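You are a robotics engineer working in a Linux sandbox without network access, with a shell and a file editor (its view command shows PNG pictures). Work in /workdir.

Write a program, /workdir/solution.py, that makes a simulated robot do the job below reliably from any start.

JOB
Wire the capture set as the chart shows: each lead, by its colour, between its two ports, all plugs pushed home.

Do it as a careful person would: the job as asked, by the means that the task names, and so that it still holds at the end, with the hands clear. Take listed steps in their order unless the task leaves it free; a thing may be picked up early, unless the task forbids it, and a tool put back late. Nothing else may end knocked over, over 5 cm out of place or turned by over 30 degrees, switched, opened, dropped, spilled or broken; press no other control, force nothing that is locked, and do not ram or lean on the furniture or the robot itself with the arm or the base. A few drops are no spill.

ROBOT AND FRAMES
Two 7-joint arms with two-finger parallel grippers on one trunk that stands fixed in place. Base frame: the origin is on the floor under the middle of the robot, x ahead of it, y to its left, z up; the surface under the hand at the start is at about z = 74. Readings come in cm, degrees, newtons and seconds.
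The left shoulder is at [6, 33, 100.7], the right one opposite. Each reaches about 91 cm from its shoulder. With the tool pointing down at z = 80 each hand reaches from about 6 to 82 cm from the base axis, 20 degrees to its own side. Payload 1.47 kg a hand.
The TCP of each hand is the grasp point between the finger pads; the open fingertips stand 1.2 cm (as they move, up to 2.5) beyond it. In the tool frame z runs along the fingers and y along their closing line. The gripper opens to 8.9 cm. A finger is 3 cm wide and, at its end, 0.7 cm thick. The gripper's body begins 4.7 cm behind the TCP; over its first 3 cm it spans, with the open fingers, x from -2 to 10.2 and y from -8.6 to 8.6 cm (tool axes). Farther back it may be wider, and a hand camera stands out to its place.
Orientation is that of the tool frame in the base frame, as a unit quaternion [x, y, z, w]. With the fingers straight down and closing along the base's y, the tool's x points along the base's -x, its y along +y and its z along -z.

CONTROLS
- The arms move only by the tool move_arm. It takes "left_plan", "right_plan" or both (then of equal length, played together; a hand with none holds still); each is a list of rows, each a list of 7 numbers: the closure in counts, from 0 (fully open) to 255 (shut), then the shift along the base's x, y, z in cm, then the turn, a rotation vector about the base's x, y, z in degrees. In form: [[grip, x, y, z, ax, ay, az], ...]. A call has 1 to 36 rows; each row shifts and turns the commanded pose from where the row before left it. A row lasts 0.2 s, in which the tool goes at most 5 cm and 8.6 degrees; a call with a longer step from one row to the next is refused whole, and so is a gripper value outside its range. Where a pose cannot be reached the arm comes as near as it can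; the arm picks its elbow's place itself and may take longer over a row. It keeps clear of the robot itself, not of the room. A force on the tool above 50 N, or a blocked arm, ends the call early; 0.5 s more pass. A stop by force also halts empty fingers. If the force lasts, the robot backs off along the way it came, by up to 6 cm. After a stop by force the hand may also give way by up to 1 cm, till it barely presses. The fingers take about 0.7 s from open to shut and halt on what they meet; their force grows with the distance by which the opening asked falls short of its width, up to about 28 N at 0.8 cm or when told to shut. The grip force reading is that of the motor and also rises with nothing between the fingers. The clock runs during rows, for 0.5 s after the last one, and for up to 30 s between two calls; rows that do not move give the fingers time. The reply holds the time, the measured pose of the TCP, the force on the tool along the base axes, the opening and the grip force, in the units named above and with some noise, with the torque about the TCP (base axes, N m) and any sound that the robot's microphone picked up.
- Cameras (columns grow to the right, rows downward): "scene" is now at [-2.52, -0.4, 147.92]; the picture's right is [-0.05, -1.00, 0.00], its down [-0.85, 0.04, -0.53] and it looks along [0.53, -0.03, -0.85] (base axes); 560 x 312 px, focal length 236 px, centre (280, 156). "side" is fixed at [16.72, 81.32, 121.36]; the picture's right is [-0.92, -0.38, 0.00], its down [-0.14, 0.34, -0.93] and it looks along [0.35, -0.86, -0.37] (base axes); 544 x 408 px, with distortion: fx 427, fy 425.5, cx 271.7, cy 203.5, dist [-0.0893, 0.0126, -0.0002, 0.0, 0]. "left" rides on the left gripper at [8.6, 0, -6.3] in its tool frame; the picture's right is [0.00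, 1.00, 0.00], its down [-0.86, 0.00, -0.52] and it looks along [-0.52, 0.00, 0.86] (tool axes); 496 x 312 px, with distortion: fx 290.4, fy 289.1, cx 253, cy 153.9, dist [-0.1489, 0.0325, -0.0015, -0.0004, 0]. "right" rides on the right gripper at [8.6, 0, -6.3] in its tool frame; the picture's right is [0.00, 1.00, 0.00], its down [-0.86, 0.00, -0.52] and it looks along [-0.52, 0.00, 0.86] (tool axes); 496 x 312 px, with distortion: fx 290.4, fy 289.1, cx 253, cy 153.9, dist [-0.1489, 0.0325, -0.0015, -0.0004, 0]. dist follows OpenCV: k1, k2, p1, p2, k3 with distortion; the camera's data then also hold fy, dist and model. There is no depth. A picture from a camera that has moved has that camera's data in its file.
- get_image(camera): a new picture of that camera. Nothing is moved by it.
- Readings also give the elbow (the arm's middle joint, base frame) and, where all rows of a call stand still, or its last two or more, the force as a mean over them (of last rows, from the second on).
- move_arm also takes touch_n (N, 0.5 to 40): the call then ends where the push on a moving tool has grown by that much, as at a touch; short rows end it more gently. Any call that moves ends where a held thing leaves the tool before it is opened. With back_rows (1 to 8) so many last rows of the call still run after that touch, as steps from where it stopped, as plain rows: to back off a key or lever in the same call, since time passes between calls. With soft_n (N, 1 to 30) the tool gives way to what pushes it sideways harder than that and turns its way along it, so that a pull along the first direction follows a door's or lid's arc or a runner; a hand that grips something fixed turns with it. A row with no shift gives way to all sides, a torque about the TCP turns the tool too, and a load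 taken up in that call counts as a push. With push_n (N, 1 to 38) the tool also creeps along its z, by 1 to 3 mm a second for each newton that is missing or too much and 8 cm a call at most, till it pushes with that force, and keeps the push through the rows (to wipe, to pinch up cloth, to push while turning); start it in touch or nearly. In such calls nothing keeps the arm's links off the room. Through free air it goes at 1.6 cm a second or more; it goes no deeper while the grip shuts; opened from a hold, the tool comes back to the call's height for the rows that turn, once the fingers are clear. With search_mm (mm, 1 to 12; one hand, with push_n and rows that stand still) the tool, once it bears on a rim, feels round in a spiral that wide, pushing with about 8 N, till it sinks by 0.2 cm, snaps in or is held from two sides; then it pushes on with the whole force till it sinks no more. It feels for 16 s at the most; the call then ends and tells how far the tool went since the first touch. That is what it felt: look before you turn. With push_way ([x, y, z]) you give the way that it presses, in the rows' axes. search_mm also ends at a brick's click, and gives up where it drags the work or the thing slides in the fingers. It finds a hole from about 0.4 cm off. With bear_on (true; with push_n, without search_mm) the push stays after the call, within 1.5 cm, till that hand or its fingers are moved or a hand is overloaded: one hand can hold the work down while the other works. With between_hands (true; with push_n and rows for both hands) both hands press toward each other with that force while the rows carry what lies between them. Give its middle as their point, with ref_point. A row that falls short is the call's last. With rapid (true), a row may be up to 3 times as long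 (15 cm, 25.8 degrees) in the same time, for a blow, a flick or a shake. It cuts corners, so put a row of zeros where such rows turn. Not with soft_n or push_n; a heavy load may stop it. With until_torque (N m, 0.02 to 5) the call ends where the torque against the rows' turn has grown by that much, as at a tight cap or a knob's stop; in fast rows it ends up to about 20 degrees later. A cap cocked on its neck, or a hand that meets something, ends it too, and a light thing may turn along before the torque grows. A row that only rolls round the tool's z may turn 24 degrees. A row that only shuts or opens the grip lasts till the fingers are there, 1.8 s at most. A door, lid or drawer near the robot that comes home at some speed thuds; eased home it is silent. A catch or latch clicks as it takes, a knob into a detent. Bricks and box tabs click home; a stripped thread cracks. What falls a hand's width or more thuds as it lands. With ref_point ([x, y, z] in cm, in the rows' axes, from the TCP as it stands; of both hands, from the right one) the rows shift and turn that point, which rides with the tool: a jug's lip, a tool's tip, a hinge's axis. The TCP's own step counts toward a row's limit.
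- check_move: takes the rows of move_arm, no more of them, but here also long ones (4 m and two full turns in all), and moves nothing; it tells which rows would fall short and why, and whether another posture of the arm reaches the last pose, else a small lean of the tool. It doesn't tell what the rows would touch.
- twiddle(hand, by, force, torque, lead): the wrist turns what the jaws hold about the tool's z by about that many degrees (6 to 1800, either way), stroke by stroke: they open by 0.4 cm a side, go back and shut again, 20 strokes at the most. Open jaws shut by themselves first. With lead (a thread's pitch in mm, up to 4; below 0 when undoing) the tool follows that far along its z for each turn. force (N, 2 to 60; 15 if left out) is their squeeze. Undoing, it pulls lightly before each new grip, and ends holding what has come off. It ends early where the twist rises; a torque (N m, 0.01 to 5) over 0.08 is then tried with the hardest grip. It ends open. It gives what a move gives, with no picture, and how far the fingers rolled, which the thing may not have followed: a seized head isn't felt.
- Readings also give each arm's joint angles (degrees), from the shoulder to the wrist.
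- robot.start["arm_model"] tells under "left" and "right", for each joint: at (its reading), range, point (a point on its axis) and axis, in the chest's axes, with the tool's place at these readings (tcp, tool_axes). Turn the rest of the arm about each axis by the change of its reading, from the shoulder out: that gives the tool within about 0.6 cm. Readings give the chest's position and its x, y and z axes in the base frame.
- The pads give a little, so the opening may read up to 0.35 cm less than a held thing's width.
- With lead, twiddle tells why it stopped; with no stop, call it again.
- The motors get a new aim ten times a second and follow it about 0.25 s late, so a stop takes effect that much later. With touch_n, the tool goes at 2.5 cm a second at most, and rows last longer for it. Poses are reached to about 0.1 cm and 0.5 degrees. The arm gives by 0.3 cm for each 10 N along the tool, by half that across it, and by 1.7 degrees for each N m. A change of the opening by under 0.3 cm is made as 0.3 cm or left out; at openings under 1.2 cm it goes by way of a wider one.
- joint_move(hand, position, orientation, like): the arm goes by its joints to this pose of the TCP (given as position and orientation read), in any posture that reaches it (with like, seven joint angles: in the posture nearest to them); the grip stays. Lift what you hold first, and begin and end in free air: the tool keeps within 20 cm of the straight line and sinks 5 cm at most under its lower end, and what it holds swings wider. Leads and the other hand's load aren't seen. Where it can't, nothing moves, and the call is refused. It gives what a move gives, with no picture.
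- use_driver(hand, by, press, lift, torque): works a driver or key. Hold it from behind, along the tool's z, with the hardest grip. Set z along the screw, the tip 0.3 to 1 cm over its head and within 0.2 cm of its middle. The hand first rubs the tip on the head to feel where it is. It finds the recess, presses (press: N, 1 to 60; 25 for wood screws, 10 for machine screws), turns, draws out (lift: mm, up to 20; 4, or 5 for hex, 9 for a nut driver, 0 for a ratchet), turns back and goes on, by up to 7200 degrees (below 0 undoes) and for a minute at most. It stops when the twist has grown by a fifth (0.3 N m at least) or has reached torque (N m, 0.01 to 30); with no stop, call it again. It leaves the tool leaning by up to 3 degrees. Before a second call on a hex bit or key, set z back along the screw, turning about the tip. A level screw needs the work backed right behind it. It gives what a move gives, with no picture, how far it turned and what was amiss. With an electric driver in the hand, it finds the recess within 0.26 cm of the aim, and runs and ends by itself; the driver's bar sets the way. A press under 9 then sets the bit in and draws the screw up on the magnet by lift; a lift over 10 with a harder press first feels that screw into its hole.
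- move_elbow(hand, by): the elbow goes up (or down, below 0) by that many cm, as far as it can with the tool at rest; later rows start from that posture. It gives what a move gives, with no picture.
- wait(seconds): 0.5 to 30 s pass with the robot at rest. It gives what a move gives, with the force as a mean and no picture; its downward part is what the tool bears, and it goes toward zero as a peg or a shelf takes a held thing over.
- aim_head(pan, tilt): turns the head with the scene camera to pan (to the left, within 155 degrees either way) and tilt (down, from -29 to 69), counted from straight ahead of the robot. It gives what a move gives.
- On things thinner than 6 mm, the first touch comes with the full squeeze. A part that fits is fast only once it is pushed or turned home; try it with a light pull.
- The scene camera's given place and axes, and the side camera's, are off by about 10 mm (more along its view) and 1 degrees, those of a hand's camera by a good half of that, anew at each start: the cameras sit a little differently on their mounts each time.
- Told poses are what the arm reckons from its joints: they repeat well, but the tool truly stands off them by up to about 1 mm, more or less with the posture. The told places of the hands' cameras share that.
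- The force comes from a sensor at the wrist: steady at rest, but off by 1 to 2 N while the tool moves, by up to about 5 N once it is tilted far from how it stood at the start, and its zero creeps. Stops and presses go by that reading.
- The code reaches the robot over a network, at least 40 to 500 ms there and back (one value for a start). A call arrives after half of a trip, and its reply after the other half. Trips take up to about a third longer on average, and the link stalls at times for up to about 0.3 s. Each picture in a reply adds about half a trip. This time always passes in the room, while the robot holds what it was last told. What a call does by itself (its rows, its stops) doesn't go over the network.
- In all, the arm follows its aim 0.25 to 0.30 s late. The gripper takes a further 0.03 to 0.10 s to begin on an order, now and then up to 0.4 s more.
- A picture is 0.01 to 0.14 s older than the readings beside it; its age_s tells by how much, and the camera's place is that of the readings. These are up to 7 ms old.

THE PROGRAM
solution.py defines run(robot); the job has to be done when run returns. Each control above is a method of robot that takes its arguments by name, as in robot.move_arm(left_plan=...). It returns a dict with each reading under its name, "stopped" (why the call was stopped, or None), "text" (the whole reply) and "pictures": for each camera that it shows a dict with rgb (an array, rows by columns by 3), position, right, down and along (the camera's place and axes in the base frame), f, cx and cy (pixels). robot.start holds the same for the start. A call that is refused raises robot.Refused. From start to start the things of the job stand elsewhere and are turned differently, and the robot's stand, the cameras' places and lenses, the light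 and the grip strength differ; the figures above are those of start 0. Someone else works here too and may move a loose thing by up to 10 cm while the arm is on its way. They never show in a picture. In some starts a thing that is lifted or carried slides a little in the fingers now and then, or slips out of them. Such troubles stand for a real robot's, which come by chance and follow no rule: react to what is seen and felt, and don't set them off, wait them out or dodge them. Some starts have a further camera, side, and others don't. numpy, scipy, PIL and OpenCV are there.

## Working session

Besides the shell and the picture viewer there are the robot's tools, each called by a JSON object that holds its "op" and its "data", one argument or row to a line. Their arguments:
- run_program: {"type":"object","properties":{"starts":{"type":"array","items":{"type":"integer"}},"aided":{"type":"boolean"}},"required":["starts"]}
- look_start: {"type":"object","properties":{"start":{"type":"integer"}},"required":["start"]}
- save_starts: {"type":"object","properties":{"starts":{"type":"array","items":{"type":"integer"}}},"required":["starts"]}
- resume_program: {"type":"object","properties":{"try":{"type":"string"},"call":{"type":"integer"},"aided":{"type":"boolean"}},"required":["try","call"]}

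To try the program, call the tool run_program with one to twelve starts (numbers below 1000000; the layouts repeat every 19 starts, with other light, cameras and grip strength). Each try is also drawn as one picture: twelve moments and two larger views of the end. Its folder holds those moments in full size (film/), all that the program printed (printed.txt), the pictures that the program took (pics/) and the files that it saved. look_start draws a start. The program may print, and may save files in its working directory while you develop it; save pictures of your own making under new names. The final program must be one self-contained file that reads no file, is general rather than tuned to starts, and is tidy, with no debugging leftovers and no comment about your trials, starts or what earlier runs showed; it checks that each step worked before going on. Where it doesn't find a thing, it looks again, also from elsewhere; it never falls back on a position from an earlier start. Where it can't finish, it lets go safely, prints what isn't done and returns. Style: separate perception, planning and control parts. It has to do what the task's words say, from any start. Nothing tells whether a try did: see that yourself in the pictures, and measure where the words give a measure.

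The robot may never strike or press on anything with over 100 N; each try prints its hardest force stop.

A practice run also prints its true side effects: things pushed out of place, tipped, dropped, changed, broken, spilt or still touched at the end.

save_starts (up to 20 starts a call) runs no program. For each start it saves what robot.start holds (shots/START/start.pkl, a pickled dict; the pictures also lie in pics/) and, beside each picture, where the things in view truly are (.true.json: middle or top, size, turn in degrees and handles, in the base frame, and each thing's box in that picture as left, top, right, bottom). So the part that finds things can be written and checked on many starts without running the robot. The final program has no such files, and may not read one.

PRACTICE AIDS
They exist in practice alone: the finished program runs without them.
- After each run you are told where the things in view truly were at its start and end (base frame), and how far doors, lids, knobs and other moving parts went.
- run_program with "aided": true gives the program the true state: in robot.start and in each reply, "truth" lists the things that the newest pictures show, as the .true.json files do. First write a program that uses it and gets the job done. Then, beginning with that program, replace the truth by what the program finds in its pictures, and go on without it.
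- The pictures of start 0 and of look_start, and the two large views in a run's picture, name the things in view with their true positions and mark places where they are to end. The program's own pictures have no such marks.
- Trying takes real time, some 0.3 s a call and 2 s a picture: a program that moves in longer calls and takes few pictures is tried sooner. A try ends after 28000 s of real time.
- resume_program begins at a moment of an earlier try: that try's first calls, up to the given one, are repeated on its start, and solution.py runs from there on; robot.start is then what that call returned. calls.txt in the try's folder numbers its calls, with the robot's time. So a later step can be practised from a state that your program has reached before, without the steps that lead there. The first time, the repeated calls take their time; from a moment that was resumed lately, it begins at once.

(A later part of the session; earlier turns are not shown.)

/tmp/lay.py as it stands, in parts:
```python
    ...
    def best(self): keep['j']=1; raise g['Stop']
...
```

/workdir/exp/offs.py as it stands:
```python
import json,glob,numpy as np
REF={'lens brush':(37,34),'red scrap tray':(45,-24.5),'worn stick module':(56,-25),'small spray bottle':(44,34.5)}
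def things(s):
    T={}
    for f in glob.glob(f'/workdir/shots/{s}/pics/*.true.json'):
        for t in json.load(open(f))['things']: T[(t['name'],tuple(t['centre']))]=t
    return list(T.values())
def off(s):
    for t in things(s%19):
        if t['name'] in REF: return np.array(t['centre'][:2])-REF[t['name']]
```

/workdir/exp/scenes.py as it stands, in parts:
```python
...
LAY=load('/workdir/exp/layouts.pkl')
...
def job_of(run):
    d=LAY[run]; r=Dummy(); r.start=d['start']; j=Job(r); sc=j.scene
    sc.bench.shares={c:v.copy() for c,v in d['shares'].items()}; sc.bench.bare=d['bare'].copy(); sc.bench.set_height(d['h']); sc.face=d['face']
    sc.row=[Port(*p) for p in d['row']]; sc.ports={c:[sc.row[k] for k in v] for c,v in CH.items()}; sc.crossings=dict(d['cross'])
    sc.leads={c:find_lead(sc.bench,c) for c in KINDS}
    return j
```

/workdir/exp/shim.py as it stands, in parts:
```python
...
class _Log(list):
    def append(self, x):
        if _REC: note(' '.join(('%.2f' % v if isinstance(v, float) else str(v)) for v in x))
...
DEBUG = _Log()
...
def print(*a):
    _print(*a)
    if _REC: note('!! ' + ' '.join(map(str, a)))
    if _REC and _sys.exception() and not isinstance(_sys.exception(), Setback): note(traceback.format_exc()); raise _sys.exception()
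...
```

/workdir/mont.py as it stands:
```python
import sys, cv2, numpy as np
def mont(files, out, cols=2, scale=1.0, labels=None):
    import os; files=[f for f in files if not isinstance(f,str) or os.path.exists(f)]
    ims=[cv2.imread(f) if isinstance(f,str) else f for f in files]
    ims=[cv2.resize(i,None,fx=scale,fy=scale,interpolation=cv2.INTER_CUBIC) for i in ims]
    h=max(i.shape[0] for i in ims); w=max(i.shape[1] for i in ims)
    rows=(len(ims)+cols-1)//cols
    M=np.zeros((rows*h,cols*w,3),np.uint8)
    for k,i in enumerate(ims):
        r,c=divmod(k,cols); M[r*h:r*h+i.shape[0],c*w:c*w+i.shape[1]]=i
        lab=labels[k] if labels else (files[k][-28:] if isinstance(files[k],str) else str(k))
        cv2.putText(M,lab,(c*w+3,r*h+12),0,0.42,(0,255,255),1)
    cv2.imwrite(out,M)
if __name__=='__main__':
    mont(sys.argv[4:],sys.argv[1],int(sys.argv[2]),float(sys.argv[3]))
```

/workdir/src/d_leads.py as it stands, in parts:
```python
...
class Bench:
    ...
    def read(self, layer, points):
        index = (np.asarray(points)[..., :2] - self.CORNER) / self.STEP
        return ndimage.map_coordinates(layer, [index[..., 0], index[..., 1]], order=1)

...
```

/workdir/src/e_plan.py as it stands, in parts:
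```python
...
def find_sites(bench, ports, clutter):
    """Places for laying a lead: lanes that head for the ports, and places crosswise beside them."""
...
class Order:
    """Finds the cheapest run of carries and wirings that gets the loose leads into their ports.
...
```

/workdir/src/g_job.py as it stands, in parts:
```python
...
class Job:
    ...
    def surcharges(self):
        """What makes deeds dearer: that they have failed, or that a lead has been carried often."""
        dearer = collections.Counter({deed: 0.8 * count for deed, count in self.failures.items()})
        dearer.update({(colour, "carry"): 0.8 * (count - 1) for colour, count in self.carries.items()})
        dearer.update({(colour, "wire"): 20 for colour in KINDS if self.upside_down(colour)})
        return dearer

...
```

```bash
cd /workdir && cat exp/shim.py exp/scenes.py exp/base.py build.sh exp/brief.sh; cat /tmp/ed.py; cat /tmp/m.py /tmp/j.py; cat exp/state.py
```

```text
# ---------------------------------------------------------------- development shim
import sys as _sys, pickle, traceback, time as _time
np.set_printoptions(precision=2, suppress=True, linewidth=200)
MOST_STEPS = 40
MOST_SETBACKS_IN_A_ROW = 6
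class _Log(list):
    def append(self, x):
        if _REC: note(' '.join(('%.2f' % v if isinstance(v, float) else str(v)) for v in x))
_REC = None
DEBUG = _Log()
def note(text):
    _REC.notes.append('%4d %6.1f %s' % (len(_REC.calls), _REC.clock, text)); open('notes.txt', 'a').write(_REC.notes[-1] + '\n')
class Recorder:
    def __init__(s, robot):
        s.robot = robot; s.start = robot.start; s.Refused = robot.Refused; s.calls = []; s.notes = []; s.clock = 0; s.truth = None; s.npic = 0
    def __getattr__(s, name):
        def call(**kw):
            try: r = getattr(s.robot, name)(**kw)
            except s.Refused as e:
                s.calls.append((name, kw, str(e))); note('REFUSED %s %s' % (name, e)); raise
            s.calls.append((name, kw, r)); s.clock = r.get('clock', s.clock)
            if r.get('stopped') and not ({'touch_n', 'push_n'} & set(kw)): note('STOP %s' % r['stopped'])
            if r.get('heard') and 'push_n' not in kw: note('HEARD %s' % r['heard'])
            if name == 'get_image':
                s.truth = r.get('truth'); cv2.imwrite('p%04d.jpg' % len(s.calls), r['pictures'][kw['camera']]['rgb'][..., ::-1])
            return r
        return call
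def _truth(colour):
    return [(np.round(np.array(t['centre']) - heading(t['yaw'] + 90) * KINDS[colour].tip / 2, 2).tolist(), wrap(t['yaw'] + 90), t['tilt']) for t in _REC.truth or [] if t['name'] == colour + ' plug']
def _wrap(cls, name, before=None, after=None):
    f = getattr(cls, name)
    def g(self, *a, **k):
        if before: before(self, *a)
        r = f(self, *a, **k)
        if after: after(self, r, *a)
        return r
    setattr(cls, name, g)
def _wrapf(name, before=None, after=None):
    f = globals()[name]
    def g(*a, **k):
        if before: before(*a)
        r = f(*a, **k)
        if after: after(r, *a)
        return r
    globals()[name] = g
_wrap(Scene, 'get_bearings', after=lambda j, r: note('face %.2f table %.2f z %.2f y %s' % (j.face, j.bench.height, j.row[0].place[2], np.array([p.place[1] for p in j.row]))))
_wrapf('carry', before=lambda j, l, s, o: note('== CARRY %s -> %s %s %s' % (l.colour, s.point[:2], s.yaw, 'OVER' * o)))
_wrapf('unplug', before=lambda j, c, p: note('== UNPLUG %s %.1f' % (c, p.place[1])))
_wrapf('plug_in', before=lambda j, l, p, port: note('== PLUG %s %s %s -> %.1f' % (l.colour, p.centre[:2], p.yaw, port.place[1])))
_wrapf('inspect', before=lambda j: note('== INSPECT'))
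_wrapf('standing_out', after=lambda r, v, c, p: note('truth %s' % _truth(c)) if _REC.truth else None)
_wrap(Scene, 'survey', after=lambda j, r, *a: note('survey ' + ' '.join('%s:%s' % (c[0], [np.r_[p.centre[:2], p.yaw].round().astype(int).tolist() for p in l.plugs]) for c, l in j.leads.items())))
_print = print
def print(*a):
    _print(*a)
    if _REC: note('!! ' + ' '.join(map(str, a)))
    if _REC and _sys.exception() and not isinstance(_sys.exception(), Setback): note(traceback.format_exc()); raise _sys.exception()
_run = run
def run(robot):
    global _REC
    _REC = Recorder(robot)
    try: _run(_REC)
    except Exception:
        note(traceback.format_exc()); _print(traceback.format_exc()[-600:])
    finally:
        pickle.dump((robot.start, _REC.calls), open('record.pkl', 'wb')); _print('end', _REC.clock, len(_REC.calls))
exec(open('/workdir/exp/env.py').read())
np.set_printoptions(precision=2,suppress=True,linewidth=200)
LAY=load('/workdir/exp/layouts.pkl')
class Dummy:
    class Refused(Exception): pass
def job_of(run):
    d=LAY[run]; r=Dummy(); r.start=d['start']; j=Job(r); sc=j.scene
    sc.bench.shares={c:v.copy() for c,v in d['shares'].items()}; sc.bench.bare=d['bare'].copy(); sc.bench.set_height(d['h']); sc.face=d['face']
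    sc.row=[Port(*p) for p in d['row']]; sc.ports={c:[sc.row[k] for k in v] for c,v in CH.items()}; sc.crossings=dict(d['cross'])
    sc.leads={c:find_lead(sc.bench,c) for c in KINDS}
    return j
def restore(robot, run):
    st, calls = pickle.load(open(f'/workdir/runs/{run}/record.pkl', 'rb'))
    robot.start = {**st, **robot.start}
    job = Job(robot); sc = job.scene; s = pickle.load(open(f'/workdir/runs/{run}/state.pkl', 'rb'))
    for a, (m, c) in zip(sc.hands.arms, s['m']):
        a.mount_error, a.bench_chroma = m, c; a.parked = a.position[2] > 130
        a.closure = 255.0 if robot.start[a.side + '_grasp_force'] > 12 else float(np.interp(a.gap, [0, 1.56, 2.63, 3.67, 5.38, FULLY_OPEN], [255, 210, 180, 150, 100, 0]))
    sc.face = s['face']; sc.bench.set_height(s['h']); sc.row = [Port(*p) for p in s['row']]
    sc.ports = {c: [sc.row[k] for k in v] for c, v in {'orange':[0,2],'blue':[1,3],'yellow':[4,6],'green':[5,7]}.items()}
    return job
def tr(arm, colour):
    arm.picture(); return [(t['centre'], t['yaw'], t['tilt']) for t in _REC.truth if t['name'] == colour + ' plug' and t['centre'][2] > 76]
def fm(arm):
    return np.array(arm.reading[arm.side + '_contact_force']), np.array(arm.reading[arm.side + '_moment'])
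#!/bin/sh
cd /workdir; cat src/[a-y]_*.py > solution.py
[ "$1" = final ] || cat exp/shim.py $1 >> solution.py
python3 -c "import ast;ast.parse(open('solution.py').read())"; wc -l solution.py
#!/bin/sh
# brief notes of a run: $1 run, $2 first call, $3 last call
awk -v a=${2:-0} -v b=${3:-99999} '$1>=a && $1<=b' /workdir/runs/$1/notes.txt | grep -E "==|!!|STOP|REFUSED|search|Trace|Error|cross|HEARD" | grep -v "HEARD snap" | cut -c1-4,12-150
def sub(f,a,b):
    s=open('/workdir/src/'+f).read(); assert s.count(a)==1,(f,a[:50],s.count(a)); open('/workdir/src/'+f,'w').write(s.replace(a,b))
def between(f,a,b,new):
    s=open('/workdir/src/'+f).read(); i=s.index(a); j=s.index(b,i) if b else len(s); open('/workdir/src/'+f,'w').write(s[:i]+new+s[j:])
import sys,glob,cv2; sys.path.insert(0,'/workdir')
from mont import mont
import pickle,numpy as np
# usage: run:call ... (picture at or before the call; survey pairs are merged)
ims=[];labs=[]
for a in sys.argv[2:]:
    r,n=a.split(':'); n=int(n)
    if '_' not in r: r=sorted(glob.glob(f'/workdir/runs/*_start{r}'))[-1].split('/')[-1]
    fs=[f for f in sorted(glob.glob(f'/workdir/runs/{r}/p[0-9]*.jpg')) if int(f[-8:-4])<=n]
    im=cv2.imread(fs[-1])
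    if len(fs)>1 and int(fs[-1][-8:-4])-int(fs[-2][-8:-4])==2:
        b=cv2.imread(fs[-2])
        if np.median(np.abs(im.astype(int)-b))<5: im=np.where((cv2.blur(im.max(2),(3,3))>cv2.blur(b.max(2),(3,3)))[...,None],im,b)
    ims.append(np.ascontiguousarray(im[::-1,::-1])); labs.append(r+':'+fs[-1][-8:-4])
mont(ims,'/workdir/v/a.png',int(sys.argv[1]),1.0,labs)
exec(open('/workdir/exp/env.py').read())
np.set_printoptions(precision=2,suppress=True,linewidth=200)
run=sys.argv[1]; st,calls=load(f'/workdir/runs/{run}/record.pkl')
for a,b in zip(sys.argv[2::2],sys.argv[3::2]):
  print()
  for n in range(int(a),int(b)+1):
    name,k,r=calls[n-1]
    if name!='move_arm': continue
    s='left' if 'left_plan' in k else 'right'
    R=Rotation.from_quat(r[s+'_orientation']); e=(R*tool_rotation(0,0).inv()).as_rotvec(degrees=True)
    print(n,np.array(r[s+'_position']),'roll,-pitch,yaw',e,'F',np.array(r[s+'_contact_force']),'M',np.array(r[s+'_moment']),r.get('heard') or '', 'search' if 'search_mm' in k else '', r[s+'_finger_gap'])
# usage: state.py run:call ...   (replays with the run's own solution.py)
import sys,pickle,os
def load(f): return pickle.load(open(f,'rb'))
for _arg in sys.argv[1:]:
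    _r,_n=_arg.split(':'); exec(open(f'/workdir/runs/{_r}/solution.py').read().split('# ---------------------------------------------------------------- development shim')[0])
    DEBUG=[]; exec(open('/workdir/exp/replay.py').read())
    j=replay(_r,int(_n)); s=j.scene
    pickle.dump(dict(m=[(a.mount_error,a.bench_chroma) for a in s.hands.arms],face=s.face,h=s.bench.height,row=[(p.place,p.is_round) for p in s.row]),open(f'/workdir/runs/{_r}/state.pkl','wb')); print(j.rec.k,[a.mount_error is not None for a in s.hands.arms])
```

```bash
cd /workdir && grep -nE "home|step|seat|search" runs/024_start21/notes.txt | head -40 | cut -c1-130; python3 - <<'E'
exec(open('/workdir/exp/scenes.py').read())
print(list(LAY))
E
cat exp/env.py; ls v | head -30
```

```text
33: 150  294.3 home [47.83 18.38 79.51]
34: 152  296.9    step [-1.01 18.32 79.44] [-1.  0. -1.] False
35: 153  298.1    step [-0.82 18.39 79.44] [-5. -1.  1.] False
36: 154  299.4    step [-0.75 18.42 79.45] [-8. -1.  2.] False
37: 155  300.7    step [-0.64 18.44 79.47] [-11.  -1.   1.] False
38: 156  302.0    step [-0.53 18.42 79.49] [-14.  -2.   2.] False
40: 157  303.3    step [-0.11 18.37 79.46] [-12.   1.  -1.] True
41: 162  309.7 seat 0.20 0.04 0.36 0.02
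48: 180  340.7 home [47.83  7.48 79.51]
49: 182  343.3    step [-1.05  7.46 79.39] [-0.  0. -1.] False
50: 183  344.6    step [-0.86  7.53 79.4 ] [-4. -1.  1.] False
51: 184  345.9    step [-0.82  7.53 79.43] [-8. -2.  1.] False
52: 185  347.2    step [-0.64  7.53 79.43] [-11.  -2.   2.] False
53: 186  348.5    step [-0.56  7.5  79.44] [-13.  -1.   1.] False
55: 187  349.8    step [-0.1   7.49 79.43] [-12.   0.   0.] True
56: 192  356.2 seat 0.18 0.00 0.32 0.02
64: 210  389.6 home [ 47.83 -14.27  79.46]
65: 212  392.2    step [ -1.01 -14.25  79.48] [-0.  0. -0.] False
66: 213  393.4    step [ -0.89 -14.24  79.37] [-3.  0.  0.] False
67: 214  394.7    step [ -0.76 -14.25  79.36] [-10.  -2.   4.] False
68: 215  396.0    step [ -0.61 -14.28  79.42] [-11.  -0.   1.] False
70: 216  397.3    step [ -0.13 -14.29  79.38] [-10.   0.  -0.] True
71: 221  403.7 seat 0.14 0.04 -0.35 0.02
78: 240  431.6 home [47.83 -0.87 79.46]
79: 242  434.2    step [-1.   -0.92 79.5 ] [-0.  0.  0.] False
80: 243  435.5    step [-0.79 -0.94 79.42] [-3.  0. -1.] False
81: 244  436.8    step [-0.66 -0.95 79.42] [-8.  1.  2.] False
82: 245  438.1    step [-0.5  -0.94 79.43] [-11.   1.   2.] False
83: 246  439.3    step [-0.4  -0.94 79.44] [-14.   1.   2.] False
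85: 247  440.6    step [ 0.03 -0.9  79.43] [-12.   0.  -0.] True
86: 252  447.0 seat 0.05 -0.00 -0.24 0.03
113: 331  611.7 home [ 47.83 -24.52  79.46]
114: 333  614.3    step [ -1.47 -24.47  79.4 ] [ 0. -0. -0.] False
115: 334  615.6    step [ -1.2  -24.51  79.44] [-2. -1.  0.] False
116: 335  616.9    step [ -1.02 -24.52  79.42] [-6. -1.  2.] False
117: 336  618.2    step [ -0.7  -24.52  79.44] [-5. -0.  1.] False
118: 337  619.5    step [ -0.61 -24.51  79.46] [-9. -0.  1.] False
119: 338  620.8    step [ -0.48 -24.55  79.48] [-15.  -0.   4.] False
120: 339  622.0    step [ -0.46 -24.55  79.5 ] [-19.   1.   3.] False
121: 340  623.3    step [ -0.43 -24.55  79.53] [-23.   0.   2.] False
['024_start19', '024_start21', '024_start23', '024_start24', '024_start26', '024_start29', '024_start30', '024_start31', '024_start33', '024_start34', '024_start35', '024_start37', '020_start1', '020_start8']
import sys,glob,pickle,os,time; sys.path[:0]=['/workdir/exp','/workdir']
from mont import mont
from offs import off
def load(f): return pickle.load(open(f,'rb'))
for _f in sorted(glob.glob('/workdir/src/[a-y]_*.py')): exec(compile(open(_f).read(),_f,'exec'))
S9=[2,3,4,5,6,7,8,10,11,12,14,17]
def told_mount(s,h):
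    st=load(f'/workdir/shots/{s}/start.pkl'); o,a=told_place(st['pictures'][h]); R=Rotation.from_quat(st[h+'_orientation'])
    return R.inv().apply(o-st[h+'_position']),R.inv().apply(a)
DEBUG=[]
COL={'orange':(0,110,255),'yellow':(0,255,255),'green':(0,255,0),'blue':(255,120,0)}
def draw(bench,leads=(),box=(14,58,-42,40),o=(0,0),k=6,extra=()):
    y,x=np.meshgrid(np.arange(box[3],box[2],-1/k)+o[1],np.arange(box[1],box[0],-1/k)+o[0]); G=np.dstack([x,y])
    im=sum(bench.read(bench.shares[c],G)[...,None]*COL[c] for c in COL)*.8+bench.read(bench.clutter([l for l in leads if l])*1.,G)[...,None]*60
    im=np.clip(im,0,255).astype(np.uint8)
    P=lambda p:np.round(np.c_[(box[3]+o[1]-np.atleast_2d(p)[:,1])*k,(box[1]+o[0]-np.atleast_2d(p)[:,0])*k]).astype(np.int32)
    for l in leads:
        if l is None: continue
        cv2.polylines(im,[P(l.cable)],False,(255,255,255),1); cv2.circle(im,tuple(P(l.cable[len(l.cable)//2])[0].tolist()),3,(255,0,255),-1)
        for p in l.plugs: cv2.arrowedLine(im,tuple(P(p.tail)[0].tolist()),tuple(P(p.centre+3*heading(p.yaw))[0].tolist()),(255,255,255),1)
    for pts,c in extra: cv2.polylines(im,[P(pts)],True,c,1)
    return im
PY=np.array([28.45,23.6,17.5,13.3,9.1,4.9,-4.3,-14.5]); CH={'orange':[0,2],'blue':[1,3],'yellow':[4,6],'green':[5,7]}
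a.png
b.png
c.png
```

```bash
cd /workdir && sed -n 113,135p runs/024_start21/notes.txt | cut -c1-150; python3 /tmp/j.py 024_start21 152 159 338 350 | cut -c1-160
```

```text
 331  611.7 home [ 47.83 -24.52  79.46]
 333  614.3    step [ -1.47 -24.47  79.4 ] [ 0. -0. -0.] False
 334  615.6    step [ -1.2  -24.51  79.44] [-2. -1.  0.] False
 335  616.9    step [ -1.02 -24.52  79.42] [-6. -1.  2.] False
 336  618.2    step [ -0.7  -24.52  79.44] [-5. -0.  1.] False
 337  619.5    step [ -0.61 -24.51  79.46] [-9. -0.  1.] False
 338  620.8    step [ -0.48 -24.55  79.48] [-15.  -0.   4.] False
 339  622.0    step [ -0.46 -24.55  79.5 ] [-19.   1.   3.] False
 340  623.3    step [ -0.43 -24.55  79.53] [-23.   0.   2.] False
 342  630.9 search [ 47.32 -24.53  79.43] [-8.58  1.04 -2.96] [-0.04, 0.02, -0.11] ): it sank and bears again, or is held from two sides; the com
 343  632.2    step [ -0.5  -24.53  79.44] [-10.  -1.   6.] False
 344  633.5    step [ -0.45 -24.53  79.47] [-14.  -1.   4.] False
 345  634.8    step [ -0.43 -24.54  79.49] [-18.   0.   4.] False
 346  636.0    step [ -0.4  -24.5   79.53] [-24.  -1.   3.] False
 351  646.9 !! Setback: the green plug does not go into its port.
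 359  656.8 survey b:[[34, 12, 12], [34, 8, -24]] g:[[40, -8, 0], [38, 0, 18]]
 359  656.8 6.37 253 ((1, 9), (1, -2), (0, 15), (0, -2))
 359  656.8 == CARRY green -> [22.09 -2.52] 0.0 
 362  666.7 pinch right [21.57 -7.87 74.26] 112.78 2.20 0.25 -0.20 -13.84
 366  674.4 down [-0.02  0.04  0.02]
 368  676.8 gap 0.27
 379  703.9 survey b:[[34, 8, -24], [35, 12, 12]] g:[[39, -8, 0], [40, 1, -6]]
 379  703.9 4.09 4 ((1, -2), (0, 15), (0, -2))

152 [46.82 18.32 79.44] roll,-pitch,yaw [-0.23 -4.7   0.11] F [-1.4  0.3 -1.5] M [0.   0.03 0.  ]   1.68
153 [47.01 18.39 79.44] roll,-pitch,yaw [-0.23 -4.59  0.11] F [-5.1 -0.6  0.7] M [-0.09  0.05 -0.04]   1.68
154 [47.08 18.42 79.45] roll,-pitch,yaw [-0.23 -4.36  0.23] F [-8.3 -1.1  1.7] M [-0.1   0.12 -0.05]   1.68
155 [47.19 18.44 79.47] roll,-pitch,yaw [-0.23 -4.13  0.34] F [-11.1  -1.4   0.6] M [-0.07  0.18 -0.06]   1.68
156 [47.3  18.42 79.49] roll,-pitch,yaw [-0.34 -3.9   0.46] F [-14.5  -1.8   1.5] M [-0.1   0.26 -0.08]   1.68
157 [47.72 18.37 79.46] roll,-pitch,yaw [-0.23 -4.01  0.46] F [-11.9   0.9  -1.2] M [-0.02  0.23 -0.05] snap  1.68
158 [47.69 18.35 79.43] roll,-pitch,yaw [ 0.34 -4.59  0.46] F [ 1.1  7.9 -6.2] M [0.12 0.13 0.16]   1.68
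159 [47.69 18.35 79.43] roll,-pitch,yaw [ 0.34 -4.59  0.46] F [0.1 0.2 0.2] M [-0.03  0.01 -0.02]   2.48

338 [ 47.35 -24.55  79.48] roll,-pitch,yaw [-0.11 -3.9   0.69] F [-15.4   0.9   4.1] M [-0.06  0.12 -0.01]   1.21
339 [ 47.37 -24.55  79.5 ] roll,-pitch,yaw [-0.23 -3.55  0.8 ] F [-19.4   1.1   3.8] M [-0.05  0.16 -0.02]   1.21
340 [ 47.4  -24.55  79.53] roll,-pitch,yaw [-0.23 -2.98  0.8 ] F [-24.    0.8   2.3] M [-0.05  0.26 -0.03]   1.21
341 [ 47.33 -24.55  79.5 ] roll,-pitch,yaw [ 0.11 -4.59  0.57] F [  7.4   2.5 -14.4] M [-0.02  0.09  0.03]   1.21
342 [ 47.32 -24.53  79.43] roll,-pitch,yaw [-0.11 -4.7   0.34] F [-1.5  0.1 -0.7] M [-0.06  0.03 -0.03]  search 1.21
343 [ 47.33 -24.53  79.44] roll,-pitch,yaw [-0.23 -4.47  0.46] F [-11.6  -0.3   6.8] M [-0.1  -0.04 -0.04]   1.21
344 [ 47.38 -24.53  79.47] roll,-pitch,yaw [-0.23 -3.9   0.46] F [-14.3  -0.1   3.9] M [-0.1   0.1  -0.04]   1.21
345 [ 47.4  -24.54  79.49] roll,-pitch,yaw [-0.23 -3.44  0.69] F [-18.9   1.    4.5] M [-0.05  0.15 -0.01]   1.21
346 [ 47.43 -24.5   79.53] roll,-pitch,yaw [-0.34 -2.86  0.57] F [-24.4  -0.5   3.4] M [-0.1   0.25 -0.03]   1.21
347 [ 47.35 -24.52  79.46] roll,-pitch,yaw [ 0.   -4.47  0.57] F [  7.8   2.3 -14.2] M [-0.02  0.06  0.01]   1.21
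348 [ 44.09 -24.52  80.05] roll,-pitch,yaw [-0.11 -4.81  0.57] F [-0.2  0.6  0. ] M [-0.09 -0.04 -0.01]   1.21
349 [ 44.11 -24.55  80.04] roll,-pitch,yaw [-0.11 -4.81  0.57] F [-0.3  0.6  0.1] M [-0.07 -0.07 -0.02]   1.21
350 [38.46 -7.92 82.76] roll,-pitch,yaw [ 0.34 -4.93 -0.11] F [-0.4  0.5  0.4] M [-0.06 -0.07 -0.01]   1.21
```

```bash
cd /workdir && cp -r src src_024 && python3 - <<'E'
import glob,re,collections,numpy as np
# force before the snap, per colour
out=collections.defaultdict(list)
for f in glob.glob('runs/02[04]_start*/notes.txt'):
    c=None;last=[]
    for l in open(f):
        m=re.search(r'== PLUG (\w+)',l)
        if m: c=m.group(1); last=[]
        m=re.search(r'step \[.*?\] \[ *(-?\d+)\..*?\] (True|False)',l)
        if m:
            if m.group(2)=='True' and last: out[c].append(max(last)); last=[]
            else: last.append(-int(m.group(1)))
        if 'search' in l: last=[]
for c,v in out.items(): print(c,sorted(collections.Counter(v).items()))
E
cat > /tmp/t1.py <<'E'
exec(open('/workdir/exp/scenes.py').read())
for run in LAY:
    j=job_of(run); sc=j.scene; t=time.time(); cl=sc.clutter; sites=find_sites(sc.bench,sc.row,cl); t1=time.time()
    o=Order(sc.bench,list(sc.leads.values()),sc.ports,cl,sites,set().union(*sc.crossings.values()),j.surcharges()); b=o.best()
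    print(run,int(run.split('t')[-1])%19,len(sites),DEBUG[-1][:2],'%.1f %.1f'%(t1-t,time.time()-t1),[(l.colour[0],None if s is None else (s.point[:2].round().tolist(),s.yaw)) for l,s in b if s])
E
python3 /tmp/t1.py
```

```text
orange [(10, 1), (12, 2), (13, 5), (14, 8), (15, 7), (16, 1)]
yellow [(11, 1), (12, 2), (13, 4), (14, 10), (15, 5), (16, 1), (18, 1)]
blue [(10, 1), (12, 1), (13, 6), (14, 5), (15, 5), (16, 2)]
green [(10, 1), (12, 4), (13, 6), (14, 5), (15, 9), (16, 1)]
024_start19 0 22 (16.97, 4376) 0.1 5.1 [('o', ([32.0, -18.0], -90)), ('y', ([27.0, 1.0], 0.0)), ('g', ([27.0, 17.0], 0.0)), ('g', ([27.0, 1.0], 0.0)), ('o', ([27.0, 17.0], 0.0)), ('b', ([27.0, 17.0], 0.0)), ('g', ([27.0, -3.0], 0.0))]
024_start21 2 22 (8.92, 702) 0.1 2.6 [('g', ([27.0, -53.0], 90)), ('o', ([22.0, 3.0], 0.0)), ('y', ([22.0, -11.0], 0.0)), ('b', ([22.0, 7.0], 0.0)), ('g', ([22.0, -13.0], 0.0))]
024_start23 4 18 (16.78, 2510) 0.1 3.1 [('b', ([27.0, -17.0], -90)), ('g', ([22.0, -8.0], 0.0)), ('o', ([22.0, 12.0], 0.0)), ('b', ([22.0, 12.0], 0.0)), ('g', ([22.0, 2.0], 0.0))]
024_start24 5 18 (11.26, 2128) 0.1 3.0 [('g', ([27.0, -17.0], -90)), ('o', ([22.0, 20.0], 0.0)), ('y', ([22.0, 4.0], 0.0)), ('b', ([22.0, 12.0], 0.0)), ('g', ([22.0, 2.0], 0.0))]
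024_start26 7 25 (9.77, 3053) 0.1 5.1 [('g', ([36.0, -13.0], -90)), ('y', ([32.0, 14.0], 0.0)), ('o', ([32.0, 28.0], 0.0)), ('o', ([32.0, 24.0], 0.0)), ('b', ([32.0, 22.0], 0.0)), ('g', ([32.0, 2.0], 0.0))]
024_start29 10 21 (10.2, 967) 0.1 2.8 [('g', ([27.0, -53.0], 90)), ('o', ([22.0, 5.0], 0.0)), ('y', ([22.0, -9.0], 0.0)), ('b', ([22.0, 7.0], 0.0)), ('g', ([22.0, -13.0], 0.0))]
024_start30 11 25 (10.85, 940) 0.1 2.4 [('y', ([37.0, -32.0], -90)), ('b', ([32.0, 5.0], 0.0)), ('o', ([32.0, -1.0], 0.0)), ('y', ([32.0, -11.0], 0.0))]
024_start31 12 21 (9.8, 812) 0.1 2.7 [('b', ([27.0, -48.0], 90)), ('o', ([30.0, -22.0], -90)), ('g', ([22.0, -1.0], 0.0)), ('o', ([22.0, 19.0], 0.0)), ('b', ([22.0, 17.0], 0.0))]
024_start33 14 24 (15.39, 1240) 0.1 3.3 [('o', ([30.0, -23.0], -90)), ('b', ([26.0, -53.0], 90)), ('y', ([22.0, -6.0], 0.0)), ('o', ([22.0, 16.0], 0.0)), ('b', ([22.0, 12.0], 0.0))]
024_start34 15 23 (6.03, 475) 0.1 1.7 [('y', ([32.0, -15.0], -90)), ('o', ([27.0, 19.0], 0.0)), ('b', ([27.0, 17.0], 0.0)), ('y', ([27.0, 3.0], 0.0))]
024_start35 16 25 (8.7, 1595) 0.1 4.0 [('y', ([27.0, -3.0], 0.0)), ('g', ([32.0, -19.0], -90)), ('o', ([27.0, 15.0], 0.0)), ('b', ([27.0, 13.0], 0.0)), ('g', ([27.0, -7.0], 0.0))]
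024_start37 18 25 (19.56, 3947) 0.1 5.8 [('b', ([32.0, -12.0], 0.0)), ('o', ([32.0, 2.0], 0.0)), ('y', ([37.0, -21.0], -90)), ('o', ([32.0, 22.0], 0.0)), ('g', ([32.0, 2.0], 0.0)), ('b', ([32.0, 18.0], 0.0)), ('y', ([32.0, 4.0], 0.0))]
020_start1 1 22 (7.39, 834) 0.1 3.0 [('g', ([32.0, -47.0], 90)), ('o', ([27.0, 14.0], 0.0)), ('y', ([27.0, -0.0], 0.0)), ('b', ([27.0, 18.0], 0.0)), ('g', ([27.0, -2.0], 0.0))]
020_start8 8 22 (10.18, 1167) 0.1 2.8 [('o', ([30.0, -24.0], -90)), ('b', ([26.0, -52.0], 90)), ('y', ([22.0, -10.0], 0.0)), ('g', ([22.0, -12.0], 0.0)), ('o', ([22.0, 10.0], 0.0)), ('b', ([22.0, 8.0], 0.0))]
```

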